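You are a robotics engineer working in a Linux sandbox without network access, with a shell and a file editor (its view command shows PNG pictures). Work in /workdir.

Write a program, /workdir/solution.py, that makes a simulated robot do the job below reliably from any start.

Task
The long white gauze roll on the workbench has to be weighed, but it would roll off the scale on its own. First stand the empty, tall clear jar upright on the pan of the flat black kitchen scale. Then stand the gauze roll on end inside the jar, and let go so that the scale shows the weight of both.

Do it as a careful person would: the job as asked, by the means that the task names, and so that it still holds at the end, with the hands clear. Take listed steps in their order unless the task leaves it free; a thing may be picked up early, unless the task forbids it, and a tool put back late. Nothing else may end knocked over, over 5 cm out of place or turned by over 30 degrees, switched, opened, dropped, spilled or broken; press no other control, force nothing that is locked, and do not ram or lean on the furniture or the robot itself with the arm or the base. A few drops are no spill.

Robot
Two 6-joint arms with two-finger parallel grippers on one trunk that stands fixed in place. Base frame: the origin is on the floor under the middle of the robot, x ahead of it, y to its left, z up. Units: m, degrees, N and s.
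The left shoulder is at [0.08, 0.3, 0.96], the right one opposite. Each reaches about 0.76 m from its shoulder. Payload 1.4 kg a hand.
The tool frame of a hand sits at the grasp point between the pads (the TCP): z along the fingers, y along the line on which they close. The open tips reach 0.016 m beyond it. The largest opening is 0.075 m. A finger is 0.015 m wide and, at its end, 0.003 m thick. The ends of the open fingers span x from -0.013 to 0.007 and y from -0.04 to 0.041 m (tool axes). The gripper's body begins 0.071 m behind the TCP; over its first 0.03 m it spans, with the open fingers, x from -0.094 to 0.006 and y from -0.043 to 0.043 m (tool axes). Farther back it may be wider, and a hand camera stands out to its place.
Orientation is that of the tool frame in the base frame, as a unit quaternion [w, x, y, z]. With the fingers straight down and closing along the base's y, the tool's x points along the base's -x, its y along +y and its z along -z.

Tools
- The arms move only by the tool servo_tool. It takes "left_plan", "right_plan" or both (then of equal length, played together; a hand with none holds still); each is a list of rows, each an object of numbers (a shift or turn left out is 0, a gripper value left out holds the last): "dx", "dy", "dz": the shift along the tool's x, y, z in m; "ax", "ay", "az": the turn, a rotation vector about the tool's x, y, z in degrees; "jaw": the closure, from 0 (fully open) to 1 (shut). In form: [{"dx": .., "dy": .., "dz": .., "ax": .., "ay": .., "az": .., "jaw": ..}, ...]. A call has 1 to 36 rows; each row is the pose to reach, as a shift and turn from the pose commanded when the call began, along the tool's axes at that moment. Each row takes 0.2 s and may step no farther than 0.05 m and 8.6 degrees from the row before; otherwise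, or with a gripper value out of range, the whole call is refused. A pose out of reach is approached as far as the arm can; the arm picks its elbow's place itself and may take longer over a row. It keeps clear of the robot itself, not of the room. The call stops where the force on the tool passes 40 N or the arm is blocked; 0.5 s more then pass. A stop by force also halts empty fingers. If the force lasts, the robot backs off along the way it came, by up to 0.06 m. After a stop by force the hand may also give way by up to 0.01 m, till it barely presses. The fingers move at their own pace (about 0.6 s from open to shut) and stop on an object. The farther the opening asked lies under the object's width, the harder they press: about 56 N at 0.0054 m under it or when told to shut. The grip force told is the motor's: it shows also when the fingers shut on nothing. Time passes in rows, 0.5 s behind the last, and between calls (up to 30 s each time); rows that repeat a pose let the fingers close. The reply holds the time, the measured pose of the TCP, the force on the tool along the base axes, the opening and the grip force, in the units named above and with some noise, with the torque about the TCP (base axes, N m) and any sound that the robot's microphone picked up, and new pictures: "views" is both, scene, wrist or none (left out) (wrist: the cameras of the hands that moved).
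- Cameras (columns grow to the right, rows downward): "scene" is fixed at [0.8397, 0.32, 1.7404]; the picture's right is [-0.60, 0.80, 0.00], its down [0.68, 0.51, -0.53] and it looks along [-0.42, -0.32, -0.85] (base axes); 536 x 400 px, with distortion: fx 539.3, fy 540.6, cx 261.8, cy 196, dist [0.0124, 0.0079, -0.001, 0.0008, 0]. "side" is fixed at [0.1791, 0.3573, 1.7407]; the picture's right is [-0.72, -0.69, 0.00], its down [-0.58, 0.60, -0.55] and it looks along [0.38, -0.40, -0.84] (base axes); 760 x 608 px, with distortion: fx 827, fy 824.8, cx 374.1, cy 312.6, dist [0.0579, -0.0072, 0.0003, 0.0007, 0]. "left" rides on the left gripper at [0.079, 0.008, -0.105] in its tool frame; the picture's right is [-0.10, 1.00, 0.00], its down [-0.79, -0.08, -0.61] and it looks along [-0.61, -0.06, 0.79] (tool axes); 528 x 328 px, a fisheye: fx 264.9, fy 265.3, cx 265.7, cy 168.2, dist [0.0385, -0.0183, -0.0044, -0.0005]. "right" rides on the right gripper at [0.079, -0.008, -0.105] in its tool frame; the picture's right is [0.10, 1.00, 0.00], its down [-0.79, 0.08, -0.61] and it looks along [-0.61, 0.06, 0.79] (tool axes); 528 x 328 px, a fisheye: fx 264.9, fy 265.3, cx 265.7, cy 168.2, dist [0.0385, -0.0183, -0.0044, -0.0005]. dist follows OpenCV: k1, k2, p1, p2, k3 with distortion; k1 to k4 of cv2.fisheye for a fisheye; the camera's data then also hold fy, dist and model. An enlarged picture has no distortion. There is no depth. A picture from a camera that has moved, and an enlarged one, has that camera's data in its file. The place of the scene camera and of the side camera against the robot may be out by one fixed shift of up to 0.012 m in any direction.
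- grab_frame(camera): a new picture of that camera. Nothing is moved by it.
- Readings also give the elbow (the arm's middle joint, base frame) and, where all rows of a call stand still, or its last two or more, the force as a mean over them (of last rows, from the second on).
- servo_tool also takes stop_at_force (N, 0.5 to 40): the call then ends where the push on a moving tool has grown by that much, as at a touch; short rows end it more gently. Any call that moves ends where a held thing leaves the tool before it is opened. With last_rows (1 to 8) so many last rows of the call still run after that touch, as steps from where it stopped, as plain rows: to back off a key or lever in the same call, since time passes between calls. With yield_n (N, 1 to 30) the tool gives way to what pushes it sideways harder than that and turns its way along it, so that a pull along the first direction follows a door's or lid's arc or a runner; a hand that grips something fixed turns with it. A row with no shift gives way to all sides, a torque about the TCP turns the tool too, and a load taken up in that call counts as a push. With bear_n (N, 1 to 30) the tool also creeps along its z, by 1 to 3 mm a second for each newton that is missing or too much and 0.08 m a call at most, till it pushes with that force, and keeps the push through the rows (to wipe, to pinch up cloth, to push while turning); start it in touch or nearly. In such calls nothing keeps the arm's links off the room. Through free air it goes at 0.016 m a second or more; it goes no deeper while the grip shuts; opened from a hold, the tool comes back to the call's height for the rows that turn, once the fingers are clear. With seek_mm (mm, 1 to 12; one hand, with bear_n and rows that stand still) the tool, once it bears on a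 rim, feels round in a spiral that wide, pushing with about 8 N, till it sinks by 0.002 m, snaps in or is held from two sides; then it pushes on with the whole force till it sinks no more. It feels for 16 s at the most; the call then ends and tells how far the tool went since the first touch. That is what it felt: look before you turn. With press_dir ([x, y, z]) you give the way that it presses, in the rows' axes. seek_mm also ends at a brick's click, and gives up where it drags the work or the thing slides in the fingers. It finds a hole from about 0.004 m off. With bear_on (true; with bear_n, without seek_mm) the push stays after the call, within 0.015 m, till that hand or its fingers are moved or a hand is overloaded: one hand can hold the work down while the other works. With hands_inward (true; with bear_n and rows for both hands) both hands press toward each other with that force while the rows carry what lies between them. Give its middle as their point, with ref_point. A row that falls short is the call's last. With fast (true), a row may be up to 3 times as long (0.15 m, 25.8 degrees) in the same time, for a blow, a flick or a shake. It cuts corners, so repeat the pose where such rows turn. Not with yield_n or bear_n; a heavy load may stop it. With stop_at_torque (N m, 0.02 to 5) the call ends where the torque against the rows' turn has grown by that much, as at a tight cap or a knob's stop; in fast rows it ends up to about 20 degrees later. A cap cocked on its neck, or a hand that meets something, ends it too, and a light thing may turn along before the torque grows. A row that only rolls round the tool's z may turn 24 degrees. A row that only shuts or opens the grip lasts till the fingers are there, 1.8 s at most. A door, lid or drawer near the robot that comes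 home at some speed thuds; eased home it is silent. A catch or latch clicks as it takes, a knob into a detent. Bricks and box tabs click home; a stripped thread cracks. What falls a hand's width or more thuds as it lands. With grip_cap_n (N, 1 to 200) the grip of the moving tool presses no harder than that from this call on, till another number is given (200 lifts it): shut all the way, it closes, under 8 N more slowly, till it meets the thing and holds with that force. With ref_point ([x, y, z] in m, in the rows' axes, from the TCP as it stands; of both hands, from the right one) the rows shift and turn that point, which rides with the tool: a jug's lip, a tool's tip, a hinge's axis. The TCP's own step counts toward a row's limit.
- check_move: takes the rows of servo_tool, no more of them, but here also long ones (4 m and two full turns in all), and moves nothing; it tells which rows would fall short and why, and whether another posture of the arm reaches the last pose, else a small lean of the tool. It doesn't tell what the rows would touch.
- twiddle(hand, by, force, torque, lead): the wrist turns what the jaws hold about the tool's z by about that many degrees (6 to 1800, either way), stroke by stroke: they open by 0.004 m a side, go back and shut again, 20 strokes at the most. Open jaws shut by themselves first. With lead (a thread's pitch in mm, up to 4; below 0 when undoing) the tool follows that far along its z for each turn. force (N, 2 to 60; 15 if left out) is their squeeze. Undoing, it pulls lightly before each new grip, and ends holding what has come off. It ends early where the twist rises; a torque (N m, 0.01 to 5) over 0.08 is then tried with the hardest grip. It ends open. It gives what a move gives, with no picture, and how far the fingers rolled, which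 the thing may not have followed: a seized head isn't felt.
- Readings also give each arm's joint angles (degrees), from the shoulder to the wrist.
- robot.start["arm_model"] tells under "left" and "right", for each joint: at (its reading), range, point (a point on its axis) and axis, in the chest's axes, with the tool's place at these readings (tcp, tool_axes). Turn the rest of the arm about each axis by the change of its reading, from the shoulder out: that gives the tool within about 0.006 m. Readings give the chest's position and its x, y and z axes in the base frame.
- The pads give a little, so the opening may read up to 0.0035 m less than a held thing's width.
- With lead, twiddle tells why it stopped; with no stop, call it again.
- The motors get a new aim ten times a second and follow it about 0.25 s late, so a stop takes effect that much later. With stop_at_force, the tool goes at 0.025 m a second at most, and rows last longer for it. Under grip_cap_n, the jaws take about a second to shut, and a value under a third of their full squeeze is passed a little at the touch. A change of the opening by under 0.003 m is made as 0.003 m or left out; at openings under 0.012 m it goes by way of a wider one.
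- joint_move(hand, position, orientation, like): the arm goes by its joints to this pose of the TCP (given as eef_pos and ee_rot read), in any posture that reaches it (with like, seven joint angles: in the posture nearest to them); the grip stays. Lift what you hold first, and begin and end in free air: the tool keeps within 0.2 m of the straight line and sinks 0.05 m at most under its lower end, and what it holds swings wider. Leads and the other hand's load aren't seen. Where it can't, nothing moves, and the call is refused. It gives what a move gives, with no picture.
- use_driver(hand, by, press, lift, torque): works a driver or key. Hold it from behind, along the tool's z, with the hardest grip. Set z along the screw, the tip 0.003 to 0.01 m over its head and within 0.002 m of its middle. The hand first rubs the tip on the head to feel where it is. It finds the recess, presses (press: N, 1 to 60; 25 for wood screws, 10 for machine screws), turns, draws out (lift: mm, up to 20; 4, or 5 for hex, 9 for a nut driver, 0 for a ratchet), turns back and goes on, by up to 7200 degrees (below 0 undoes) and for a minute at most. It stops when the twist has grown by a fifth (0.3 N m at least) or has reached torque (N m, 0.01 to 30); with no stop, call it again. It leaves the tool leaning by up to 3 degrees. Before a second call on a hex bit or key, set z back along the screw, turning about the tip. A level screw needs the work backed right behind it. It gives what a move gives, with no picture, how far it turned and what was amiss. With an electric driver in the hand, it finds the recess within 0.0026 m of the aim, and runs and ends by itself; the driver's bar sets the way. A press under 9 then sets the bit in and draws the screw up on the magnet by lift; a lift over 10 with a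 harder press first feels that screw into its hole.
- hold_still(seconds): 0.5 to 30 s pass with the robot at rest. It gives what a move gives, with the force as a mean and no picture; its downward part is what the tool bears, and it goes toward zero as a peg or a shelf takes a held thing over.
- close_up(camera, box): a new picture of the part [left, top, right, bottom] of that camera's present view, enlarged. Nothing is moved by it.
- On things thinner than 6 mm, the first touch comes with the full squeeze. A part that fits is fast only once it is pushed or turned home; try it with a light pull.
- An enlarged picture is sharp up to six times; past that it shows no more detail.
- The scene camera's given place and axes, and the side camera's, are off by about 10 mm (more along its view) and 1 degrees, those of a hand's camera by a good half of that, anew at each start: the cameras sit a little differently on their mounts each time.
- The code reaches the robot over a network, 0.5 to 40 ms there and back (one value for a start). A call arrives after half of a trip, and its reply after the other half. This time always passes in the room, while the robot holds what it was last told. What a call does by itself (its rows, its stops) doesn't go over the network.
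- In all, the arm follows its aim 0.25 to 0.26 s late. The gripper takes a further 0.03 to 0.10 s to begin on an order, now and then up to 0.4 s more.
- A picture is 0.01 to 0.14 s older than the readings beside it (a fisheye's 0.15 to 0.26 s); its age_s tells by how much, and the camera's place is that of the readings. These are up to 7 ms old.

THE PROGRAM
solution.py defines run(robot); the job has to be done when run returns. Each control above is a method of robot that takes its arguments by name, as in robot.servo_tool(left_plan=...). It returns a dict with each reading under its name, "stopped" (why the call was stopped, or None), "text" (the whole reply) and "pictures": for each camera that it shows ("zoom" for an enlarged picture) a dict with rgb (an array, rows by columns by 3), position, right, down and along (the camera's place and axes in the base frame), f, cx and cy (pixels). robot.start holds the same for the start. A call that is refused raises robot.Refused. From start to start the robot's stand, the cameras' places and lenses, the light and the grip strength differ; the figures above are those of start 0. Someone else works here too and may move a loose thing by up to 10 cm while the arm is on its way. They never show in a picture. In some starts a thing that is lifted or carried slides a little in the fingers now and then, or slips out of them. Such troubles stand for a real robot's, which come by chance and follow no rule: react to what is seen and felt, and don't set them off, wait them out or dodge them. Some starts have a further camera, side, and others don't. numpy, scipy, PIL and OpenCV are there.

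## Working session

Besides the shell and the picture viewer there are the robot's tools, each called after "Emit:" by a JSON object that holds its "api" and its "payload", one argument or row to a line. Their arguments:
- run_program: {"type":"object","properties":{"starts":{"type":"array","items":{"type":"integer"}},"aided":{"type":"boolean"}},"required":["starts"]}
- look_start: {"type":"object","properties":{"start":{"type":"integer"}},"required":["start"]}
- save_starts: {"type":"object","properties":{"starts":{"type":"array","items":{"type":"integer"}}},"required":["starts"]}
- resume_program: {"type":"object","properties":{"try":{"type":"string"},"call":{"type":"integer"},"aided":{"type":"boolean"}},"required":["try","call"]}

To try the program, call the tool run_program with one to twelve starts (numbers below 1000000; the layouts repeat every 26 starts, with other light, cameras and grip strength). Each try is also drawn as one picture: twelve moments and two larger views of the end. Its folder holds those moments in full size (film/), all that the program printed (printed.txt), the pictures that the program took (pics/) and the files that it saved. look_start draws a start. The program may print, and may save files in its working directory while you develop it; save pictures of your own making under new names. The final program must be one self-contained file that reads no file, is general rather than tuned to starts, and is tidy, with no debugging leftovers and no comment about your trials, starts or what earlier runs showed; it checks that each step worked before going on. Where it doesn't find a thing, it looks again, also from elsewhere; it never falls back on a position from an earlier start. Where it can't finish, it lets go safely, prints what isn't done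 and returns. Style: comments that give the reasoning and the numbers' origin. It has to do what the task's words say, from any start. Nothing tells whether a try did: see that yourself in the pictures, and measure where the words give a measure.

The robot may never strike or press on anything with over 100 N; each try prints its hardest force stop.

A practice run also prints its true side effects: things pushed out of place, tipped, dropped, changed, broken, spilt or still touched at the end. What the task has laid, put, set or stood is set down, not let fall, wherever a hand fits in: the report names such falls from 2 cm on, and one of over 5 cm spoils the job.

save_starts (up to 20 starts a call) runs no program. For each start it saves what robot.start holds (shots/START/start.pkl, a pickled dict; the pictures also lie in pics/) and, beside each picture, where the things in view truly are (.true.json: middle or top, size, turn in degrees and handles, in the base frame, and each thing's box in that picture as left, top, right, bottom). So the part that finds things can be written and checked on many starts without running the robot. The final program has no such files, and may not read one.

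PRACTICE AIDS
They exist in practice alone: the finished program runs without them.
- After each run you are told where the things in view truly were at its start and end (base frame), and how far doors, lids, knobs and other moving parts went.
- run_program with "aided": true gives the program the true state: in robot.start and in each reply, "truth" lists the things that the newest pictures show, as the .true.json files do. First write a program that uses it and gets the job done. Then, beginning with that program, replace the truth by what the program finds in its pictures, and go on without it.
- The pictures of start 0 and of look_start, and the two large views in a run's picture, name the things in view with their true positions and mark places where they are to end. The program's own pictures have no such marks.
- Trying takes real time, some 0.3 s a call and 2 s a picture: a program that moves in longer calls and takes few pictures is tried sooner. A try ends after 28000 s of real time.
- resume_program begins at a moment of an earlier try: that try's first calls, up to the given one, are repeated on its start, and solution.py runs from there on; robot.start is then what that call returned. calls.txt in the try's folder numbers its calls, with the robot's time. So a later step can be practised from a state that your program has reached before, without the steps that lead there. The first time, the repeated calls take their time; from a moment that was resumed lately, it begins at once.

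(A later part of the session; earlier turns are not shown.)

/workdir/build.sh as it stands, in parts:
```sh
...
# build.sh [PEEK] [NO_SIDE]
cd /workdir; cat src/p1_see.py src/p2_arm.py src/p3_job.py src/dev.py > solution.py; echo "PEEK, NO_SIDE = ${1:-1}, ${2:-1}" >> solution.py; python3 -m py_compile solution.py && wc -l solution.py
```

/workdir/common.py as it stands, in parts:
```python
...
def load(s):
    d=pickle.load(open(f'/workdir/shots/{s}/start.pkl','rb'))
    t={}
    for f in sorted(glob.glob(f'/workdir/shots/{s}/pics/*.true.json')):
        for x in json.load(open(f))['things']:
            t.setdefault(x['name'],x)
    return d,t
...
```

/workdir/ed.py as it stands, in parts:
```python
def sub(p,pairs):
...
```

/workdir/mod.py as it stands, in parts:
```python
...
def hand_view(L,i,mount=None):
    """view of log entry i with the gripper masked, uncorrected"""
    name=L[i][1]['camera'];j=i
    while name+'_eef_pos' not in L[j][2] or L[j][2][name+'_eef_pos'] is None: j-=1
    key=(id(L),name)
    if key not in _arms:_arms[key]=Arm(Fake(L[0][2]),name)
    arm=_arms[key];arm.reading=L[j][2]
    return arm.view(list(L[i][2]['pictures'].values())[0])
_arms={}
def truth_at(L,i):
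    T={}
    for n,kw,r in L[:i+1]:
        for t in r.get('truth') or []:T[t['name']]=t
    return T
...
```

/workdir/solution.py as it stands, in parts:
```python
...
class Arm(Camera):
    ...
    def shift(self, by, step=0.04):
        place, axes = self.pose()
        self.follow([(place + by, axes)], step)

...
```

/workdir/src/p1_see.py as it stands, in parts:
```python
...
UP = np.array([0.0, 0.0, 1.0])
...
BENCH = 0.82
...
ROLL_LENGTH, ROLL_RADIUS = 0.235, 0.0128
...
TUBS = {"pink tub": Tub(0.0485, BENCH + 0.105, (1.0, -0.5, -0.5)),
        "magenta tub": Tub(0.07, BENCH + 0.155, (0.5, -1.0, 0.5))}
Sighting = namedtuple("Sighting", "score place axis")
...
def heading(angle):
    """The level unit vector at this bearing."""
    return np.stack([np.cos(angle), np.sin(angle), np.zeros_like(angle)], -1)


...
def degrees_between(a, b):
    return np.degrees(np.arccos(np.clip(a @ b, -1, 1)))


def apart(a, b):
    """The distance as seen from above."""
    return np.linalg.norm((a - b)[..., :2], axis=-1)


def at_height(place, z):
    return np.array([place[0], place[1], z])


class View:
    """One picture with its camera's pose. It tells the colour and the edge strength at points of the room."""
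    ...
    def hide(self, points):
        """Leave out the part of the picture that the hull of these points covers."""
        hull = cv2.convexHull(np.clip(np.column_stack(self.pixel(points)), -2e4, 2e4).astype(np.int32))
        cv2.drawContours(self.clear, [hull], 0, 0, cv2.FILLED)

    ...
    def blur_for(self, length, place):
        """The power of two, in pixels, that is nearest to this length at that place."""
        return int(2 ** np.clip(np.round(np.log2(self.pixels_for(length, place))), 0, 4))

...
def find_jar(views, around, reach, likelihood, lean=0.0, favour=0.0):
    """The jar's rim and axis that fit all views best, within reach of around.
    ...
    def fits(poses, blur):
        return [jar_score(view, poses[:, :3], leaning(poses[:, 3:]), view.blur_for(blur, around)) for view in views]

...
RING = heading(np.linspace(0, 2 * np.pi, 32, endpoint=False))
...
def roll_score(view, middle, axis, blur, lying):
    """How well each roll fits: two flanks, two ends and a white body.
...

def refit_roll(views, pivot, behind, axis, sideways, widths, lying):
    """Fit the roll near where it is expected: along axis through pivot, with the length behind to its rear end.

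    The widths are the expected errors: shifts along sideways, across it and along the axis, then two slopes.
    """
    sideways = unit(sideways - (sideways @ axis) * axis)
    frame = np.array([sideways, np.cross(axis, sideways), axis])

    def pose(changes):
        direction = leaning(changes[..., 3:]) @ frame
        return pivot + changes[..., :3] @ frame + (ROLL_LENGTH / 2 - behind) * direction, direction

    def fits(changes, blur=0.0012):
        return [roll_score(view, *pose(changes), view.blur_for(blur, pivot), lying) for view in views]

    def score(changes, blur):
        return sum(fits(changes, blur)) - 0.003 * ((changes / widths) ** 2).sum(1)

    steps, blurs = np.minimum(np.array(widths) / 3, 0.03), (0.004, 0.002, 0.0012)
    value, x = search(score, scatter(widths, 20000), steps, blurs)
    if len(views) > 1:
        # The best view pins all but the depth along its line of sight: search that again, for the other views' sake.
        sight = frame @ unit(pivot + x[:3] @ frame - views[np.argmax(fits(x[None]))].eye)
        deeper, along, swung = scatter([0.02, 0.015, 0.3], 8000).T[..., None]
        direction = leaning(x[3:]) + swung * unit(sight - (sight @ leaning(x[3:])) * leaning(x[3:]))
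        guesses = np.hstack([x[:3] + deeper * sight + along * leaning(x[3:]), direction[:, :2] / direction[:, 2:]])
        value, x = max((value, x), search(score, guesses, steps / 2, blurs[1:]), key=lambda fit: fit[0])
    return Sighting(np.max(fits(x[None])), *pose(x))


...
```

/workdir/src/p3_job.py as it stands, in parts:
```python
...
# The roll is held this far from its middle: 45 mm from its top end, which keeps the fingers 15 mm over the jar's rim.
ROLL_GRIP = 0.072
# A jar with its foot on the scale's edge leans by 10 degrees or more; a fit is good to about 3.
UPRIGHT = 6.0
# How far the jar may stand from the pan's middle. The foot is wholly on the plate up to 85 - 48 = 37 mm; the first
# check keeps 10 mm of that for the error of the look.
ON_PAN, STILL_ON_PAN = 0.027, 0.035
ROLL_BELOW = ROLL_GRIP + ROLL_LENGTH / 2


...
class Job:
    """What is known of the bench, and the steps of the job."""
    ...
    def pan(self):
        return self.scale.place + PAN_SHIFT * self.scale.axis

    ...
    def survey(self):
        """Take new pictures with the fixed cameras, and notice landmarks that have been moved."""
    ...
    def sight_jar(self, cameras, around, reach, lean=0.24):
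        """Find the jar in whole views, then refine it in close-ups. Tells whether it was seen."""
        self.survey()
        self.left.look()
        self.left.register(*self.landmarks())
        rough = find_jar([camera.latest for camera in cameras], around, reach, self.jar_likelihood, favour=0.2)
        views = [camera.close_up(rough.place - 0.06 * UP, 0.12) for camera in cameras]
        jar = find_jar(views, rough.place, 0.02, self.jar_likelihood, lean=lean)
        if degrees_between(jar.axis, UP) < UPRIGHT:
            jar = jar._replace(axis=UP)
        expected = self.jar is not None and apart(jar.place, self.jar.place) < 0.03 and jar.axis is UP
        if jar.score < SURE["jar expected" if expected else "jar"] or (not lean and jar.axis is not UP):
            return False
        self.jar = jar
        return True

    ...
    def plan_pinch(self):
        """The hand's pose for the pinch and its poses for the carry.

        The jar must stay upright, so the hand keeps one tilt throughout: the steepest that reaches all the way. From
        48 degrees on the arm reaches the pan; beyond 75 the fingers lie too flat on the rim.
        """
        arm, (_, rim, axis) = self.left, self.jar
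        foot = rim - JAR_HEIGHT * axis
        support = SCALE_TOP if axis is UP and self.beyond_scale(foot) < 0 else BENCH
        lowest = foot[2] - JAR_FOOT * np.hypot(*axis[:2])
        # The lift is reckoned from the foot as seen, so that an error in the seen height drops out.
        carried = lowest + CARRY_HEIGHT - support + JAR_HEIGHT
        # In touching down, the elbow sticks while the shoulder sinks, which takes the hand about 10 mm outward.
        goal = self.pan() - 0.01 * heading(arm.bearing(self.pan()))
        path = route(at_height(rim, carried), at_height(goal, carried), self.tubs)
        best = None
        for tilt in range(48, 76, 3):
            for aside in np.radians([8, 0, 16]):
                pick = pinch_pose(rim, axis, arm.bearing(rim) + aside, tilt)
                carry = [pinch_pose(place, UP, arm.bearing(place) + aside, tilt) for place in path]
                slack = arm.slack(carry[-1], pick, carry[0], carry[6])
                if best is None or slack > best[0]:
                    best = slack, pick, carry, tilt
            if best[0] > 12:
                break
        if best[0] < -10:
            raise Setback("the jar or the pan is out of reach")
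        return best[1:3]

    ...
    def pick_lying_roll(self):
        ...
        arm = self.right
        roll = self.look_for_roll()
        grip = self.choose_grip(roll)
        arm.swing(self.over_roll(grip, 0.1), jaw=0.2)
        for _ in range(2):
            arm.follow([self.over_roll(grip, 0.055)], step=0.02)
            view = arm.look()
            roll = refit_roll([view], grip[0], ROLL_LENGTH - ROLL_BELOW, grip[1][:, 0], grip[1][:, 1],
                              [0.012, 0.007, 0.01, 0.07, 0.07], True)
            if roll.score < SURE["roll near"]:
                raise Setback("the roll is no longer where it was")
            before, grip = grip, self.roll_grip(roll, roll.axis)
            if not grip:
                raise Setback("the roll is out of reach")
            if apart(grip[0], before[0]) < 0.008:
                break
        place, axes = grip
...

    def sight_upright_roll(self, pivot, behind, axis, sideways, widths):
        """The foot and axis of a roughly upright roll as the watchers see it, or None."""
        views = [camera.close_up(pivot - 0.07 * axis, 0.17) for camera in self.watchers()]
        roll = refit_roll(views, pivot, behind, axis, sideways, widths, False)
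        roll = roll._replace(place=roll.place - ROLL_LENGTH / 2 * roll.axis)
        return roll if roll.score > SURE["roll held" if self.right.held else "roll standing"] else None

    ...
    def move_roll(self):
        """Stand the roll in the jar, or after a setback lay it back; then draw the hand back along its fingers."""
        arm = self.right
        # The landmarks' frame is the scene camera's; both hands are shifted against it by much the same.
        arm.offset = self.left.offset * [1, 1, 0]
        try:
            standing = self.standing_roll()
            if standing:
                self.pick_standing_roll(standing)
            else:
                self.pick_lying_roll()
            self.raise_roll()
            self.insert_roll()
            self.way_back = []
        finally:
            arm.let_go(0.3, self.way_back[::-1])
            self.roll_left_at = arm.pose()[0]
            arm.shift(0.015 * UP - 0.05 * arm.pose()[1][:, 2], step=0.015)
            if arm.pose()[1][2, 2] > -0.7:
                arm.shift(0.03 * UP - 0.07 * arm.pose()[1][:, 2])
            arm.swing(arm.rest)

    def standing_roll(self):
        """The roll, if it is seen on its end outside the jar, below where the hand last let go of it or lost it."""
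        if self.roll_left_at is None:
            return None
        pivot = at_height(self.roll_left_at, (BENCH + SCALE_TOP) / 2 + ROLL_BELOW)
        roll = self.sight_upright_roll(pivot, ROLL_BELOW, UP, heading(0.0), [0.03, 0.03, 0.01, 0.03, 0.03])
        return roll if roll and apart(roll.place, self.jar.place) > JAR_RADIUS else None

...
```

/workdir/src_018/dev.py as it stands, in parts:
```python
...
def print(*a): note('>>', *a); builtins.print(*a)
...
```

View /workdir/v/a.jpg

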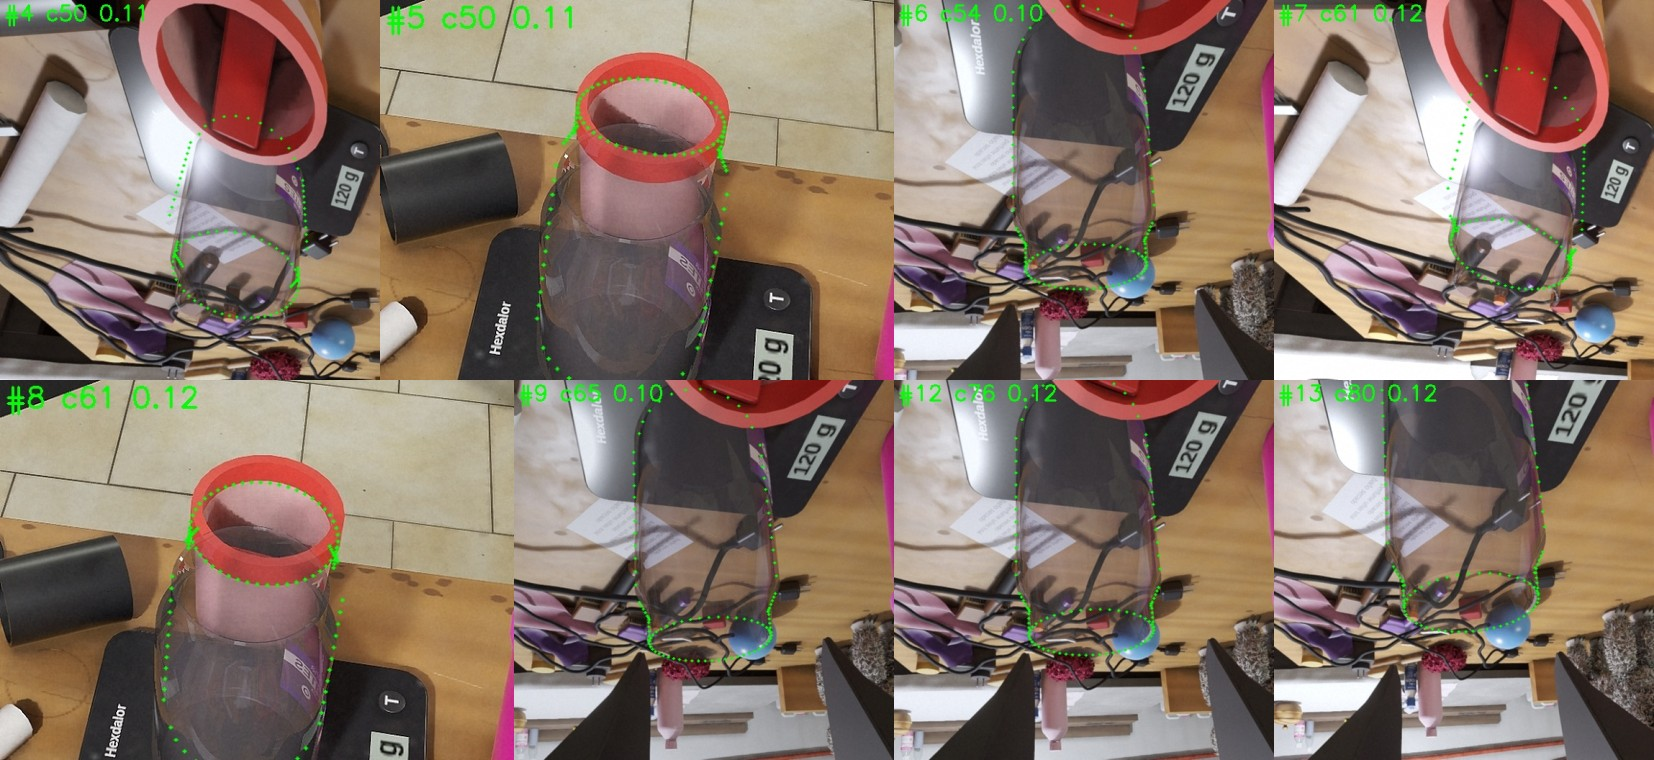

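```bash
cd /workdir && ls -t *.py | head -30; nproc; free -g | head -2; du -sh runs; ls runs | tr '\n' ' '; cat rep.py | head -30
```

```text
solution.py
t_o.py
ed.py
t_path.py
rep.py
fin.py
t_w.py
t_p.py
replay.py
t_f.py
t_c.py
b_scale3.py
t_vis.py
t_prof.py
t_near.py
t_g.py
b_rel.py
t_m2.py
t_up.py
mod.py
b_roll.py
b_scale2.py
b_scale.py
t_r.py
t_m.py
fits.py
t_cal.py
t_reg.py
t_jar4.py
t_jar3.py
2
               total        used        free      shared  buff/cache   available
Mem:               3           0           3           0           0           3
1.7G	runs
003_start3 004_start3 005_start3 006_start3 007_start0 007_start1 007_start13 007_start19 007_start2 007_start4 007_start6 007_start9 008_start1 009_start13 009_start34 009_start4 010_start10 010_start13 010_start34 010_start4 010_start5 010_start7 011_start0 011_start11 011_start13 011_start2 011_start20 011_start34 011_start5 011_start8 012_start11 012_start20 012_start34 012_start4 013_start34 014_start34 015_start0 015_start34 015_start4 015_start8 016_start12 016_start14 016_start15 016_start16 016_start17 017_start11 017_start18 017_start21 017_start22 017_start23 017_start24 018_start22 018_start25 018_start26 018_start27 018_start28 018_start29 019_start101 019_start202 019_start303 019_start404 019_start505 019_start606 020_start30 020_start31 020_start32 020_start33 020_start35 020_start36 021_start31 021_start33 021_start36 021_start37 """one-screen report of a batch"""
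import sys,glob,re,os
for run in sorted(glob.glob('/workdir/runs/%s_*'%sys.argv[1]),key=lambda r:int(r.split('start')[-1])):
    if len(sys.argv)>2 and run.split('start')[-1] not in sys.argv[2].split(','):continue
    T=open(run+'/out.txt').read().split('\n');g=lambda p:[m for l in T for m in re.findall(p,l)]
    J=lambda x:' '.join(x).replace('0.','.')
    print('==',run.split('start')[-1],'t',T[-2].split()[1],'cpu',*g(r'cpu (\S+)'),'scale',*g(r'scale (?:scene|side|left|right) (\S+)')[:1],'reg',J(g(r'register left (\S+)')),'| jar',J(g(r'\| (\S+)')),'| off',*g(r'off pan (\[.*?\])')[1:2],'pinch',*g(r'pinch (\d\S+)'))
    print('  roll',J(g(r'\d roll (0\S+)')),'whole',J(g(r'whole (\S+)')),'near',J(g(r'roll near (\S+)')),'grip',*g(r'roll grip (\S+)'),'up',J(g(r'upright roll (\S+)')),'rdown',*g(r'rdown +jar.* roll .* (t .*)'))
    for l in T:
        if ('>>' in l and 'Done' not in l and 'done' != l[-4:]) or ' ! ' in l or 'MOVED' in l or 'SLID' in l or 'Error' in l:print('   ',l[:130])
```

```bash
cd /workdir && cat replay.py mod.py t_f.py t_p.py | cut -c1-220; cat ed.py | head -30
```

```text
from mod import *
import time,resource,cProfile,pstats
L,F=pickle.load(open(sys.argv[1]+'/log.pkl','rb'));del F
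class Rp:
    class Refused(Exception):pass
    def __init__(s):s.start=dict(L[0][2]);s.start['pictures']={k:v for k,v in s.start['pictures'].items() if k!='side'};s.i=1
    def __getattr__(s,n):
        def call(**kw):
            for j in range(s.i,len(L)):
                if L[j][0]==n and L[j][1].get('camera')==kw.get('camera') and ('left_plan' in kw)==('left_plan' in L[j][1]):
                    if n=='servo_tool' and any(l[0]!='servo_tool' for l in L[s.i:j]):return L[s.i-1][2] if L[s.i-1][0]==n else s.last
                    s.i=j+1
                    if n=='servo_tool':s.last=L[j][2]
                    return L[j][2]
            raise SystemExit
        return call
print('base MB',resource.getrusage(0).ru_maxrss//1024,[p['rgb'].shape for l in L if l[0]=='close_up' for p in l[2]['pictures'].values()][:3])
pr=cProfile.Profile();t=time.process_time();w=time.time()
try:pr.runcall(run,Rp())
except SystemExit:pass
print('cpu %.0f wall %.0f peak MB'%(time.process_time()-t,time.time()-w),resource.getrusage(0).ru_maxrss//1024)
st=pstats.Stats(pr).stats
for k,v in sorted(st.items(),key=lambda x:-x[1][3])[2:24]:print('%s %.1f'%(k[2],v[3]),end=' | ')
print([' '.join('%.2f'%x for x in n[2:3] if np.ndim(x)==0) for n in NOTES if n[0] in('register','scale','mount')],[round(float(n[1]),2) for n in NOTES if n[0] in('jar','upright roll','roll whole','roll near')])
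"""import the current source parts without the robot"""
import numpy as np,pickle,cv2,glob,sys
exec(''.join(open(f'/workdir/src/{n}.py').read() for n in('p1_see','p2_arm','p3_job')))
NOTES=[]
def note(*a): NOTES.append(a)
def show(*a): pass
def peek(*a): pass
def trace(*a): pass
class Fake:
    def __init__(s,d): s.start=d
def logged(run):
    L,F=pickle.load(open(run+'/log.pkl','rb'));out=[]
    for n,lens,eye,axes,s,up,*m in F or []:
        v=View(lens);v.eye,v.axes=eye,axes
        if m:v.clear=np.unpackbits(m[0])[:v.clear.size].reshape(v.clear.shape)
        out.append((n,v,Sighting(*s),up))
    return L,out
def hand_view(L,i,mount=None):
    """view of log entry i with the gripper masked, uncorrected"""
    name=L[i][1]['camera'];j=i
    while name+'_eef_pos' not in L[j][2] or L[j][2][name+'_eef_pos'] is None: j-=1
    key=(id(L),name)
    if key not in _arms:_arms[key]=Arm(Fake(L[0][2]),name)
    arm=_arms[key];arm.reading=L[j][2]
    return arm.view(list(L[i][2]['pictures'].values())[0])
_arms={}
def truth_at(L,i):
    T={}
    for n,kw,r in L[:i+1]:
        for t in r.get('truth') or []:T[t['name']]=t
    return T
def draw(view,s,kind,col=(0,255,0),im=None):
    if im is None:
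        im=view.lens['rgb'][:,:,::-1].copy();im[view.clear==0]=im[view.clear==0]//2+np.uint8([60,0,0])
    if kind=='up':P=s.place+np.linspace(0,ROLL_LENGTH,20)[:,None]*s.axis
    elif kind=='lying':P=s.place+np.linspace(-.5,.5,20)[:,None]*ROLL_LENGTH*s.axis
    elif kind=='jar':P=jar_outline(s.place[None],s.axis[None],view.eye)[0][0]
    else:P=s.place+SCALE_EDGES@scale_frame(s.axis)
    if len(P)==20:
        a=unit(np.cross(s.axis,view.eye-s.place))*ROLL_RADIUS;P=np.vstack([P+a,P-a])
    for u,v in zip(*view.pixel(P)):
        if abs(u)<3000 and abs(v)<3000:cv2.circle(im,(int(u*16),int(v*16)),22,col,-1,cv2.LINE_AA,4)
    return im
def label(im,t):cv2.putText(im,t,(5,22),0,0.7,(0,255,0),2);return im
from mod import *
import re
np.set_printoptions(precision=2,suppress=True,linewidth=200)
for run in sorted(glob.glob('runs/01[01]_*')):
    try:L,F=pickle.load(open(run+'/log.pkl','rb'))
    except Exception:continue
    Arm.find_mount=lambda s,p:None
    for side in('left','right'):
        arm=Arm(Fake(L[0][2]),side);cp,cA=arm.read_pose();q=arm.joints();rows=[]
        for n,kw,r in L[1:]:
            if n!='servo_tool' or side+'_plan' not in kw:continue
            row=kw[side+'_plan'][-1];g=lambda *k:np.array([row.get(a,0) for a in k],float)
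            cp,cA=cp+cA@g('dx','dy','dz'),cA@turn_by(np.radians(g('ax','ay','az')))
            arm.reading=r
            if r['stopped'] or 'out of reach' in r['text']:break
            qc=arm.solve(cp,cA);qm=arm.solve(*arm.read_pose())
            if qc is None or qm is None:break
            rows.append(np.r_[qc-qm,arm.joints()-q]);q=arm.joints()
        rows=np.array(rows);o=[]
        if len(rows)<8:continue
        for j in range(6):
            up=rows[rows[:,6+j]>.35,j];dn=rows[rows[:,6+j]<-.35,j]
            o.append('%5.2f/%5.2f(%.1f)'%(np.median(up) if len(up) else np.nan,np.median(dn) if len(dn) else np.nan,np.std(up) if len(up) else 0))
        print(run[5:].ljust(12),side[0],len(rows),*o)
import pickle,glob,numpy as np,re,sys
from scipy.spatial.transform import Rotation as R
np.set_printoptions(precision=0,suppress=True,linewidth=200)
for run in sorted(glob.glob('runs/%s_*'%sys.argv[1])):
    try:L,F=pickle.load(open(run+'/log.pkl','rb'))
    except Exception:continue
    T=open(run+'/out.txt').read()
    for m in re.finditer(r'(\d+)\s+\S+ pinch (\d\S+)',T):
        i=int(m[1])-1;r=L[i-1][2];p=np.array(r['left_eef_pos']);A=R.from_quat(np.roll(r['left_ee_rot'],-1)).as_matrix()
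        J=[t for l in L[:i] for t in l[2].get('truth') or [] if t['name']=='clear jar'][-1];J2=[t for t in L[i+1][2]['truth'] if t['name']=='clear jar']
        c=np.array(J['centre'])+[0,0,.086];f=np.cross(A[:,1],[0,0,1]);B=np.array([f,A[:,1],[0,0,1]])
        low=re.search(r'lowered +jar \[(.*?)\] t (\d+)',T[m.end():]);pan=np.array(re.search(r'scale pan \[(.*?)\]',T)[1].split(),float)
        print(run[5:].ljust(12),'op',m[2],'tilt %.0f'%np.degrees(np.arccos(-A[2,2])),'tcp-rim(f,l,z)',B@(p-c)*1000,'jar moved',B@(J2[0]['centre']-np.array(J['centre']))*1000 if J2 else '','t',J2[0]['tilt'] if J2 else '',
def sub(p,pairs):
    s=open(p).read()
    for a,b in pairs:
        if isinstance(a,tuple):
            i=s.index(a[0]);j=s.index(a[1],i);s=s[:i]+b+s[j:]
        else:
            assert s.count(a)==1,(a,s.count(a));s=s.replace(a,b)
    open(p,'w').write(s)

import ast,textwrap
def doc(p,docs):
    """set docstrings by qualified name"""
    s=open(p).read();L=s.split('\n');found={}
    for n in ast.parse(s).body:
        if isinstance(n,(ast.FunctionDef,ast.ClassDef)):
            found[n.name]=n
            if isinstance(n,ast.ClassDef):
                for m in n.body:
                    if isinstance(m,ast.FunctionDef):found[n.name+'.'+m.name]=m
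    for name,text in sorted(docs.items(),key=lambda d:-found[d[0]].lineno):
        n=found[name];pad=' '*(n.col_offset+4);paras=[' '.join(t.split()) for t in text.split('||')]
        if len(paras)==1:
            new=[pad+'"""'+paras[0]+'"""'];assert len(new[0])<=120,(name,len(new[0]))
        else:
            new=[pad+'"""'+paras[0]];assert len(new[0])<=120,(name,len(new[0]))
            for t in paras[1:]:new+=['']+textwrap.wrap(t,118,initial_indent=pad,subsequent_indent=pad)
            new+=[pad+'"""']
        b=n.body[0]
        if ast.get_docstring(n) or isinstance(b,ast.Pass):L[b.lineno-1:b.end_lineno]=new
        else:L[n.lineno:n.lineno]=new+(['']if isinstance(n,ast.ClassDef) else [])
```

```bash
cd /workdir && cp -r src src_021 && mkdir -p ds && cat > mk_ds.py <<'EOF'
"""dataset of sight_jar calls: whole views and close-ups with corrections, landmarks, truth"""
from mod import *
import os,re
def dec(p):
    p=dict(p)
    if p['rgb'].ndim!=3:p['rgb']=cv2.imdecode(p['rgb'],1)
    return p
def enc(p):
    p=dict(p)
    if p['rgb'].ndim==3:p['rgb']=cv2.imencode('.png',p['rgb'])[1]
    return p
if __name__=='__main__':
  for run in sorted(glob.glob('runs/01[5-9]_*')+glob.glob('runs/02*_*'))[int(sys.argv[1])::2]:
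    o='ds/'+run[5:]+'.pkl'
    if os.path.exists(o):continue
    try:L,F=pickle.load(open(run+'/log.pkl','rb'))
    except Exception as e:print(run,e);continue
    if not L[0][2].get('truth'):continue
    class R:
        start=dict(L[0][2])
        def grab_frame(s,camera):
            r=next(l[2] for l in L if l[0]=='grab_frame' and l[1]['camera']==camera);return {'pictures':{camera:dec(r['pictures'][camera])}}
    R.start['pictures']={'scene':L[0][2]['pictures']['scene']}
    job=Job(R());job.survey()
    T0=truth_at(L,0);shift=(job.pan()-np.array(T0['kitchen scale pan'].get('centre') or T0['kitchen scale pan']['top']))*[1,1,0]
    groups={}
    for n,lens,eye,axes,s,kind,*m in F:
        if kind=='jar':groups.setdefault(n,[]).append((lens,eye,axes,s,m[0]))
    items=[]
    for n,g in groups.items():
        cams=[l[1]['camera'] for l in L[n-len(g):n]];whole=[]
        for c,(lens,eye,axes,s,m) in zip(cams,g):
            raw=Rotation.from_matrix([lens['right'],lens['down'],lens['along']]).as_matrix();turn=axes.T@raw
            i=max(i for i in range(n-len(g)) if L[i][0]=='grab_frame' and L[i][1]['camera']==c)
            L[i][2]['pictures'][c]=p=dec(L[i][2]['pictures'][c])
            v=hand_view(L,i) if c=='left' else View(p)
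            whole.append((enc(p),eye,v.axes@turn.T,np.packbits(v.clear)))
        T=truth_at(L,n-1);J=T['clear jar']
        items.append(dict(n=n,cams=cams,whole=whole,close=[(enc(l),e,a,m) for l,e,a,s,m in g],fit=g[0][3],true=np.array(J['centre'])+shift+[0,0,.086],tilt=J['tilt'],roll=np.array(T['gauze roll']['centre'])+shift))
    pickle.dump((tuple(job.scale),job.tubs,items),open(o,'wb'));_arms={}
    import mod;mod._arms.clear()
EOF
(timeout 500 python3 mk_ds.py 0 & timeout 500 python3 mk_ds.py 1; wait); ls ds | wc -l; du -sh ds
cat > t_e.py <<'EOF'
from mod import *
np.set_printoptions(precision=0,suppress=True,linewidth=200)
E=[]
for f in sorted(glob.glob('ds/*.pkl')):
    sc,tubs,items=pickle.load(open(f,'rb'))
    if len(tubs)<2:print(f,list(tubs))
    for it in items:
        if it['tilt']>4:continue
        e=(it['fit'][1]-it['true'])*1000;E.append(np.r_[e,len(it['cams'])])
        if np.hypot(*e[:2])>11:print(f[3:-4],it['n'],len(it['cams']),'%.2f'%it['fit'][0],e)
E=np.array(E)
for k in(1,2,3):print(k,(E[:,3]==k).sum(),np.percentile(np.hypot(*E[E[:,3]==k,:2].T),[50,90,97]))
EOF
python3 t_e.py
```

```text
runs/016_start14 [Errno 2] No such file or directory: 'runs/016_start14/log.pkl'
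runs/016_start16 [Errno 2] No such file or directory: 'runs/016_start16/log.pkl'
runs/016_start12 [Errno 2] No such file or directory: 'runs/016_start12/log.pkl'
runs/016_start15 [Errno 2] No such file or directory: 'runs/016_start15/log.pkl'
runs/016_start17 [Errno 2] No such file or directory: 'runs/016_start17/log.pkl'
32
250M	ds
015_start34 11 2 0.15 [-6. 10.  4.]
017_start21 19 1 0.11 [ 9. -7. -1.]
018_start29 54 1 0.15 [-10.   6.   3.]
019_start606 15 1 0.16 [-12.  -0.   4.]
020_start32 15 1 0.13 [-6. 10.  9.]
021_start37 50 2 0.11 [-39.  38.   1.]
021_start37 61 2 0.12 [-34.  33.  -4.]
021_start37 72 2 0.12 [-33.  32.  -2.]
1 46 [ 6. 10. 12.]
2 108 [ 2.  6. 11.]
3 51 [3. 6. 7.]
```

```bash
cd /workdir && cat > b_jar.py <<'EOF'
from mod import *
from mk_ds import dec
import time
cv2.setNumThreads(1)
np.set_printoptions(precision=0,suppress=True,linewidth=200)
var=sys.argv[1];pat=sys.argv[2:] or ['*']
def mk(l,e,a,m,job):
    v=View(dec(l));v.eye,v.axes=e,a;v.clear=np.unpackbits(m)[:v.clear.size].reshape(v.clear.shape)
    if var in'B':
        for name,p in job.tubs.items():
            r=TUBS[name].radius+0.004
            v.hide(np.vstack([p+r*RING,p+r*RING-0.022*UP,at_height(p,BENCH)+0.8*r*RING]))
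    if var in'C':
        for name,p in job.tubs.items():
            r=TUBS[name].radius+0.004
            v.hide(np.vstack([p+r*RING,p+r*RING-0.022*UP]))
    return v
out={}
for f in sorted(sum((glob.glob('ds/%s.pkl'%p) for p in pat),[])):
    sc,tubs,items=pickle.load(open(f,'rb'));job=Job.__new__(Job);job.scale=Sighting(*sc);job.tubs=tubs
    for it in items[:8]:
        if it['tilt']>4:continue
        keep=[i for i,c in enumerate(it['cams']) if c!='side']
        W=[mk(*it['whole'][i],job) for i in keep];C=[mk(*it['close'][i],job) for i in keep]
        rough=find_jar(W,it['true']+[.011,-.007,0],0.12,job.jar_likelihood)
        jar=find_jar(C,rough.place,0.02,job.jar_likelihood,lean=0.24*(len(W)>1))
        out[f[3:-4],it['n']]=np.r_[len(W),rough.score,jar.score,(rough.place-it['true'])*1000,(jar.place-it['true'])*1000,degrees_between(jar.axis,UP)]
    pickle.dump(out,open('/tmp/bj_%s.pkl'%var,'wb'))
EOF
export OMP_NUM_THREADS=1 OPENBLAS_NUM_THREADS=1; time (timeout 570 python3 b_jar.py A '02*' '019*' '018*' & timeout 570 python3 b_jar.py B '02*' '019*' '018*'; wait)
cat > b_cmp.py <<'EOF'
import pickle,sys,numpy as np
np.set_printoptions(precision=2,suppress=True,linewidth=200)
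for v in sys.argv[1:]:
    o=pickle.load(open('/tmp/bj_%s.pkl'%v,'rb'));A=np.array(list(o.values()));print('==',v,len(A))
    for k in(1,2):
        a=A[A[:,0]==k];print(k,len(a),'score',np.percentile(a[:,2],[0,5,25,50]).round(3).tolist(),'rough',np.percentile(np.hypot(a[:,3],a[:,4]),[50,90]),'err',np.percentile(np.hypot(a[:,6],a[:,7]),[50,90]),'z',np.percentile(a[:,8],[5,50,95]),'lean',np.percentile(a[:,9],[50,95]))
    for k,a in o.items():
        if np.hypot(*a[6:8])>13 or np.hypot(*a[3:5])>20 or a[2]<0.105 or a[9]>6:print('  ',*k,int(a[0]),a[1:3],a[3:].round())
EOF
python3 b_cmp.py A B
```

```text
== A 138
1 32 score [0.054, 0.11, 0.128, 0.141] rough [ 5.37 11.5 ] err [ 6.06 10.1 ] z [0.21 3.07 5.28] lean [0.65 2.  ]
2 106 score [0.086, 0.114, 0.142, 0.161] rough [3.79 8.39] err [2.59 5.78] z [-3.98  2.42  5.34] lean [1.07 2.56]
   018_start29 14 2 [0.11 0.1 ] [-6.  6.  3. -5.  6.  3.  1.]
   018_start29 54 1 [0.07 0.05] [  74. -105.   16.   65.  -94.    4.   10.]
   018_start29 148 2 [0.14 0.09] [-21.  76. -17. -14.  72. -24.  19.]
   021_start37 50 2 [0.18 0.13] [-46.  43.   2. -36.  35.  -7.   4.]
   021_start37 61 2 [0.19 0.12] [-42.  40.   7. -33.  33.  -4.   4.]
   021_start37 65 1 [0.09 0.1 ] [-1.  5.  8.  4. -0.  3.  1.]
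   021_start37 72 2 [0.17 0.15] [-35.  32.  -2.  -4.   3.  -2.   3.]
== B 138
1 32 score [0.037, 0.038, 0.049, 0.056] rough [118.43 152.39] err [ 85.65 155.92] z [-0.14  9.3  26.18] lean [3.12 8.36]
2 106 score [0.042, 0.094, 0.132, 0.159] rough [3.75 8.65] err [2.47 5.67] z [-5.63  2.61  5.72] lean [1.1  2.61]
   018_start22 19 1 [0.06 0.05] [  70. -131.   19.   84. -158.    3.    8.]
   018_start25 19 1 [0.05 0.06] [ 34. -22.  20.   5.  -5. -10.   4.]
   018_start26 19 1 [0.05 0.09] [-5.  0.  1. -5.  0.  2.  0.]
   018_start27 19 1 [0.07 0.05] [  29. -134.   10.   28. -135.   11.    6.]
   018_start28 19 1 [0.05 0.1 ] [-2.  8.  2. -5.  8.  2.  1.]
   018_start29 19 1 [0.04 0.05] [ -3. -92.  -2.  -5. -90.  -1.   6.]
   018_start29 54 1 [0.04 0.04] [  22. -122.   12.   -3.  -92.    6.   12.]
   018_start29 96 2 [0.09 0.09] [ 7. -3.  3. -1.  1.  4.  0.]
   018_start29 119 2 [0.09 0.09] [ 7. -2.  3. -1.  1.  4.  1.]
   018_start29 148 2 [0.07 0.04] [-98. -31. -19. -95. -26. -16.  13.]
   019_start101 15 1 [0.05 0.05] [ 68. -31.  24.  63. -28.  27.   3.]
   019_start202 15 1 [0.04 0.06] [  35. -115.   22.    6.  -81.   11.    7.]
   019_start303 11 2 [0.13 0.09] [-6.  9. -8. -3.  4.  3.  2.]
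   019_start303 15 1 [0.04 0.04] [ -18. -126.   17.   -2. -128.   26.    3.]
   019_start303 36 2 [0.12 0.1 ] [-9.  5. -9.  0.  6.  5.  4.]
   019_start303 40 1 [0.06 0.04] [ 10. -90.  12. -10. -74.  17.   6.]
   019_start404 11 2 [0.09 0.1 ] [-2. -5.  0. -1. -2. -2.  1.]
   019_start505 11 2 [0.1  0.09] [-3.  7. -2. -3.  2. -4.  2.]
   019_start505 15 1 [0.06 0.04] [110. -69.  15. 115. -79.  13.   4.]
   019_start606 15 1 [0.05 0.06] [  94. -123.   25.   99. -122.   22.    9.]
   020_start30 15 1 [0.05 0.05] [ 63. -32.  25.  57. -29.  11.   8.]
   020_start30 38 1 [0.06 0.1 ] [1. 2. 3. 2. 3. 2. 2.]
   020_start30 76 2 [0.1 0.1] [-1. -1. -3. -3.  2. -4.  1.]
   020_start30 107 2 [0.12 0.1 ] [-2.  1. -4. -2.  1. -3.  1.]
   020_start30 129 2 [0.13 0.1 ] [-2.  1. -2. -1.  1. -2.  1.]
   020_start30 155 2 [0.08 0.07] [ 1.  0. -0.  2.  1.  1.  0.]
   020_start31 15 1 [0.05 0.06] [ 103. -117.   25.   97. -111.   26.    6.]
   020_start32 15 1 [0.06 0.05] [ 93. -77.  21. 116. -88.  11.   1.]
   020_start33 15 1 [0.05 0.05] [  57. -116.   17.   24.  -88.   10.    2.]
   020_start35 11 2 [0.13 0.11] [42. 55. -7. 24. 42. -5. 15.]
   020_start35 15 1 [0.08 0.07] [127. -85.  18. 147. -83.  18.   5.]
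   020_start36 11 2 [0.1 0.1] [-7.  6. -4. -1.  4.  3.  2.]
   020_start36 15 1 [0.05 0.04] [ -25. -124.   19.   -8.  -99.    2.    2.]
   021_start31 15 1 [0.05 0.05] [ 136. -130.   24.  163. -142.   13.    5.]
   021_start33 15 1 [0.05 0.05] [ 99. -61.  19. 107. -83.  16.   4.]
   021_start33 37 1 [0.07 0.1 ] [-5. -0.  4. -2.  0.  1.  0.]
   021_start33 62 1 [0.06 0.06] [  44. -117.   24.   32. -108.   26.    2.]
   021_start33 66 1 [0.07 0.1 ] [-3.  3.  3. -5.  3.  3.  0.]
   021_start36 11 2 [0.1  0.09] [-7.  5. -3. -5.  4. -1.  1.]
   021_start36 15 1 [0.04 0.06] [  34. -117.   18.    0.  -77.    9.    6.]
   021_start37 15 1 [0.05 0.05] [109. -68.  16. 100. -89.  17.   2.]
   021_start37 50 2 [0.12 0.1 ] [ 4. -7.  9.  1. -0.  2.  1.]
real	3m16.518s
user	6m21.973s
sys	0m3.589s
```

```bash
cd /workdir && sed -i "s/jar=find_jar(C,rough.place,0.02,/jar=find_jar(C,rough.place,0.02 if var in 'ABC' else 0.06,/" b_jar.py && export OMP_NUM_THREADS=1 OPENBLAS_NUM_THREADS=1; time (timeout 570 python3 b_jar.py E '02*' '019*' & timeout 570 python3 b_jar.py F '018*' '017*' '015*'; wait); python3 b_cmp.py E F; grep -n "jar" runs/018_start29/out.txt | cut -c1-150 | sed -n 1,60p | grep -v rough
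```

```text
== E 106
1 25 score [0.098, 0.119, 0.128, 0.139] rough [ 4.71 11.41] err [4.98 9.83] z [0.21 3.11 5.01] lean [0.63 1.32]
2 81 score [0.105, 0.118, 0.146, 0.164] rough [3.49 8.36] err [2.23 5.35] z [-2.74  2.65  5.34] lean [0.94 2.08]
   021_start37 50 2 [0.18 0.16] [-46.  43.   2.  -0.   0.   4.   3.]
   021_start37 61 2 [0.19 0.15] [-42.  40.   7.   1.  -0.   3.   1.]
   021_start37 65 1 [0.09 0.1 ] [-1.  5.  8.  4. -0.  3.  1.]
   021_start37 72 2 [0.17 0.15] [-35.  32.  -2.   1.  -0.   3.   1.]
== F 87
1 20 score [0.051, 0.11, 0.14, 0.155] rough [ 5.6  10.49] err [ 6.73 10.27] z [1.38 2.87 7.76] lean [0.85 2.33]
2 67 score [0.072, 0.112, 0.136, 0.157] rough [4.48 9.67] err [3.46 7.31] z [-5.42  2.99  6.17] lean [1.19 2.79]
   018_start29 14 2 [0.11 0.1 ] [-6.  6.  3. -5.  6.  3.  1.]
   018_start29 54 1 [0.07 0.05] [  74. -105.   16.   31.  -83.   20.    3.]
   018_start29 148 2 [0.14 0.07] [-21.  76. -17.  -3.   2.  -2.   6.]
1:  1   0.0   ## clear jar [590 181 906] -147
14: 14  10.0 jar | 0.13 [578 189 994] [-0.53 0.01] [0.08 0.09 0.13]
15: 14  10.0 jar off pan [141 -118] False
20: 19  18.4 jar | 0.15 [574 188 995] [-0.22 0.31] [0.10]
24: 27  31.2   ## pinched  jar [592 183 906] t 0 foot 820 roll [519 -206 833] t 9 foot 818 
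27: 31  35.7   ## pinched  jar [586 182 907] t 1 foot 820 roll [519 -206 833] t 9 foot 818 
29: 37  39.7   ## settled  jar [595 181 924] t 1 foot 836 roll [519 -206 833] t 9 foot 818 
31: 40  42.4   ## lowered  jar [598 184 907] t 1 foot 820 roll [519 -206 833] t 9 foot 818 
32: 42  46.3 >> Setback: the jar slid in the fingers.
38: 49  48.1 jar | 0.13 [585 194 993] [-0.14 -0.60] [0.07 0.09 0.13]
39: 49  48.1 jar off pan [139 -127] False
44: 54  56.6 jar | 0.15 [580 194 995] [-0.29 0.75] [0.10]
48: 60  67.7   ## pinched  jar [598 188 906] t 1 foot 820 roll [519 -206 833] t 9 foot 818 
51: 64  72.1   ## pinched  jar [595 189 907] t 1 foot 820 roll [519 -206 833] t 9 foot 818 
53: 70  76.2   ## settled  jar [598 187 942] t 2 foot 854 roll [519 -206 833] t 9 foot 818 
55: 84  88.5   ## settled  jar [598 0.00 940] t 2 foot 852 roll [519 -206 833] t 9 foot 818 
57: 87  91.9   ## lowered  jar [602 -2.0 927] t 3 foot 837 roll [519 -206 833] t 9 foot 818 
63: 96  97.2 jar | 0.15 [595 0.32 1014] [-0.17 -0.28] [0.08 0.15 0.12]
64: 96  97.2 jar off pan [-7.7 -0.78] True
72:109 130.2   ## gripped  jar [604 -3.0 924] t 0 foot 838 roll [518 -206 833] t 9 foot 818 
74:112 132.9   ## settled  jar [604 -3.0 924] t 0 foot 838 roll [516 -206 882] t 39 foot 861 
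79:119 136.7 jar | 0.16 [596 0.32 1014] [-0.17 -0.26] [0.07 0.16 0.14]
80:119 136.7 jar off pan [-7.8 -0.86] True
82:122 145.4   ## settled  jar [604 -3.0 924] t 0 foot 838 roll [534 -47 1180] t 91 foot 1061 
84:126 145.4   ## hover  jar [604 -3.0 924] t 0 foot 838 roll [534 -47 1180] t 91 foot 1061 
86:128 148.9   ## settled  jar [604 -3.0 924] t 0 foot 838 roll [605 0.00 1148] t 90 foot 1030 
88:132 148.9   ## hover  jar [604 -3.0 924] t 0 foot 838 roll [605 0.00 1148] t 90 foot 1030 
90:135 154.4   ## settled  jar [604 -3.0 924] t 0 foot 838 roll [604 -1.0 962] t 90 foot 844 
92:137 156.2   ## rdown  jar [605 -3.0 924] t 0 foot 838 roll [606 0.00 960] t 91 foot 842 
97:148 164.5 jar | 0.14 [595 0.59 1014] [-0.20 -0.18] [0.06 0.11 0.14]
98:148 164.5 jar off pan [-7.5 -0.99] True
100:152 164.5   ## hover  jar [604 -3.0 924] t 0 foot 838 roll [608 2.0 960] t 90 foot 842 
101:153 174.8 >> Done: the jar stands on the pan, and the roll stands in the jar.
102:154 174.8   ## end  jar [604 -3.0 924] t 0 foot 838 roll [608 2.0 960] t 90 foot 842 
real	4m3.100s
user	7m1.188s
sys	0m12.011s
```

```bash
cd /workdir && cat > t_s.py <<'EOF'
from mod import *
from mk_ds import dec
np.set_printoptions(precision=2,suppress=True,linewidth=200)
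for run in sorted(sum((glob.glob('runs/'+p) for p in sys.argv[1:]),[])):
    try:L,F=pickle.load(open(run+'/log.pkl','rb'))
    except Exception:continue
    G={}
    for n,lens,eye,axes,s,kind,m in F:
        if kind=='lying' and s[2][2]>0.5:
            v=View(dec(lens));v.eye,v.axes=eye,axes;v.clear=np.unpackbits(m)[:v.clear.size].reshape(v.clear.shape)
            G.setdefault(n,[]).append('%.2f'%roll_score(v,s[1][None],s[2][None],v.blur_for(0.0012,s[1]),False)[0])
    o=[]
    for n,g in G.items():
        T=truth_at(L,n);r=T['gauze roll'];c=np.array(r['centre'])
        st='lying' if c[2]<0.9 else 'held' if c[2]>1.0 else 'in' if apart(c,np.array(T['clear jar']['centre']))<0.04 else 'STAND'
        o.append(st+' '+'/'.join(g).replace('0.','.'))
    print(run[5:].ljust(13),' | '.join(o))
EOF
python3 t_s.py '02*' '019*' '018*'; grep -n "INJECT" -A45 runs/021_start33/out.txt | grep -v "scale scene\|register\|rough\|jar |\|off pan" | cut -c1-150
```

```text
018_start22   held .03/.20/.32 | held .03/.20/.34 | in .28/.33/.09
018_start25   held .14/.32/.00 | held .11/.44/.01 | in .19/.34/.01
018_start26   held .23/.32/.27 | held .17/.43/.16 | in .28/.34/.21
018_start27   held .21/.31/.09 | held .13/.28/.31 | in .17/.30/.20
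018_start28   held .22/.10/.19 | held .02/.23/.30 | in .27/.32/.21
018_start29   held .00/.27/.27 | held .01/.22/.25 | in .20/.28/.16
019_start101  held .22/.34 | held .22/.25 | in .19/.31
019_start202  held .28/.33 | held .12/.40 | in .12/.38
019_start303  held .22/.27 | held .23/.40 | in .25/.30
019_start404  held .28/.30 | held .28/.28 | in .23/.37
019_start505  held .30/.19 | held .24/.27 | in .30/.32
019_start606  held .26/.32 | held .16/.31 | in .19/.31
020_start30   held .28/.18 | held .18/.30 | in .22/.32
020_start31   
020_start32   held .23/.31 | held .16/.36 | in .25/.33
020_start33   
020_start35   
020_start36   STAND .26/.25 | STAND .04/.10 | STAND .27/.27 | STAND .04/.10
021_start31   lying .06/.25 | lying .07/.27 | lying .05/.17 | lying .04/.27
021_start33   lying .06/.07 | lying .07/.07 | lying .06/.08 | lying .09/.09 | held .30/.26 | held .21/.27 | in .25/.29
021_start36   lying .09/.04 | lying .08/.00 | lying .04/.10 | lying .07/.01 | lying .03/.09 | lying .08/.00 | lying .03/.09 | lying .07/.01
021_start37   STAND .07/.05 | STAND .33/.38 | held .23/.31 | held .08/.28 | held .23/.26 | in .22/.38
92:124 130.6 >> INJECT up 0.60
93-126 136.8   ! servo_tool None [heard: thud]
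94-131 145.5 >> Setback: the roll slipped out of the fingers.
100-138 146.6 upright roll 0.07 [613 88 959] [0.11 -0.08 0.99] [36 15.9 -0.65]
101-139 146.6   ## hover  jar [580 69 924] t 0 foot 838 roll [454 -122 833] t 169 foot 818 
102-141 146.6 upright roll 0.08 [497 -17.8 964] [-0.01 0.00 1.00] [18.0 25 17.8]
103-142 146.6   ## hover  jar [580 69 924] t 0 foot 838 roll [454 -122 833] t 169 foot 818 
104-143 146.6   ## before roll  jar [580 69 924] t 0 foot 838 roll [454 -122 833] t 169 foot 818 
105-143 146.6   ## roll yaw -122
106-143 146.6 roll 0.22 [452 -121 833] [0.53 0.85 -0.00]
107-146 159.2 roll whole 0.40 [445 -107 841] [0.52 0.85 -0.00]
108-149 163.6 roll near 0.29 [444 -102 836] [-0.53 -0.85 0.03] [-1.0 5.2 3.4]
109-151 168.0 touch right [494 -25 866] [1.5 1.3 4.5]
110-153 171.4 touch right [494 -25 866] [0.00 0.00 3.8]
111-154 173.1 roll grip 0.00
112-155 173.1   ## gripped  jar [589 75 924] t 0 foot 838 roll [456 -123 833] t 177 foot 819 
113-157 176.7   ! servo_tool None [right hand out of reach, approached as far as the arm can: row 5 (row 5: joint 4 at its end (1 is at the shoulder);
114-158 179.2 >> Setback: the fingers missed the roll.
120-165 180.6 upright roll 0.08 [592 78 962] [0.14 -0.34 0.93] [6.4 1.3 4.1]
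121-166 180.6   ## hover  jar [589 75 924] t 0 foot 838 roll [450 -120 833] t 141 foot 815 
122-168 180.6 upright roll 0.09 [497 -35 947] [-0.08 0.01 1.00] [6.1 -10.5 0.99]
123-169 180.6   ## hover  jar [589 75 924] t 0 foot 838 roll [450 -120 833] t 141 foot 815 
124-170 180.6   ## before roll  jar [589 75 924] t 0 foot 838 roll [450 -120 833] t 141 foot 815 
125-170 180.6   ## roll yaw -123
126-170 180.6 roll 0.23 [443 -129 833] [0.55 0.84 0.00]
127-173 192.5 roll whole 0.39 [440 -111 838] [0.51 0.86 0.02]
128-176 196.9 roll near 0.28 [435 -116 834] [-0.52 -0.85 -0.01] [-4.9 -4.9 1.6]
129-179 202.6 touch right [472 -52 846] [5.6 5.5 5.0]
130-181 206.1 touch right [472 -52 843] [4.4 5.1 6.1]
131-182 207.8 roll grip 25
132-183 207.8   ## gripped  jar [601 79 924] t 0 foot 838 roll [451 -120 833] t 141 foot 815 
133-185 210.0 settle right [-1.6 0.06 -2.8] [-0.04 2.5 21] 25
134-186 210.0   ## settled  jar [601 79 924] t 0 foot 838 roll [454 -125 869] t 127 foot 850 
```

```bash
cd /workdir && python3 - <<'EOF'
from ed import *
sub('src/p1_see.py',[
("def refit_roll(views, pivot, behind, axis, sideways, widths, lying):","def refit_roll(views, pivot, behind, axis, sideways, widths, lying, witnesses=1):"),
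("""    The widths are the expected errors: shifts along sideways, across it and along the axis, then two slopes.
""","""    The widths are the expected errors: shifts along sideways, across it and along the axis, then two slopes. The
    score is one that at least so many witnesses among the views give.
"""),
("return Sighting(np.max(fits(x[None])), *pose(x))","return Sighting(np.sort(fits(x[None]), axis=None)[-witnesses], *pose(x))"),
])
sub('src/p3_job.py',[
('''        """Find the jar in whole views, then refine it in close-ups. Tells whether it was seen."""
''','''        """Find the jar in whole views, then again in close-ups. Tells whether it was seen.

        In a whole view, a tub's stark rim behind the jar can draw the fit some centimetres aside. The close-ups show
        the jar's own rim, so their search reaches that far.
        """
'''),
("find_jar(views, rough.place, 0.02,","find_jar(views, rough.place, 0.06,"),
("[0.012, 0.007, 0.01, 0.07, 0.07], True)","[0.012, 0.007, 0.01, 0.07, 0.07], lying=True)"),
("def sight_upright_roll(self, pivot, behind, axis, sideways, widths):","def sight_upright_roll(self, pivot, behind, axis, sideways, widths, witnesses=1):"),
("sideways, widths, False)","sideways, widths, lying=False, witnesses=witnesses)"),
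("""            if arm.pose()[1][2, 2] > -0.7:
                arm.shift(0.03 * UP - 0.07 * arm.pose()[1][:, 2])
""","""            # A level hand has its camera hanging below it, so it rises further before it turns.
            if arm.pose()[1][2, 2] > -0.7:
                arm.shift(0.06 * UP - 0.06 * arm.pose()[1][:, 2])
"""),
('''        """The roll, if it is seen on its end outside the jar, below where the hand last let go of it or lost it."""
''','''        """The roll, if it is seen on its end outside the jar, below where the hand last let go of it or lost it.

        To one camera, a roll that lies pointing away from it looks upright, so two have to agree.
        """
'''),
("""        roll = self.sight_upright_roll(pivot, ROLL_BELOW, UP, heading(0.0), [0.03, 0.03, 0.01, 0.03, 0.03])
""","""        roll = self.sight_upright_roll(pivot, ROLL_BELOW, UP, heading(0.0), [0.03, 0.03, 0.01, 0.03, 0.03], witnesses=2)
"""),
("best = slack, pick, carry, tilt","best = slack, pick, carry"),
("return best[1:3]","return best[1:]"),
("""ON_PAN, STILL_ON_PAN = 0.027, 0.035
ROLL_BELOW = ROLL_GRIP + ROLL_LENGTH / 2
""","""ON_PAN, STILL_ON_PAN = 0.027, 0.035
"""),
("""ROLL_GRIP = 0.072
""","""ROLL_GRIP = 0.072
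ROLL_BELOW = ROLL_GRIP + ROLL_LENGTH / 2
"""),
])
EOF
awk 'length>120{print FILENAME":"FNR}' src/p[123]*.py; ./build.sh 0 0; python3 -m pyflakes solution.py 2>&1 | head
```

```text
1441 solution.py
python3.13: No module named pyflakes
```

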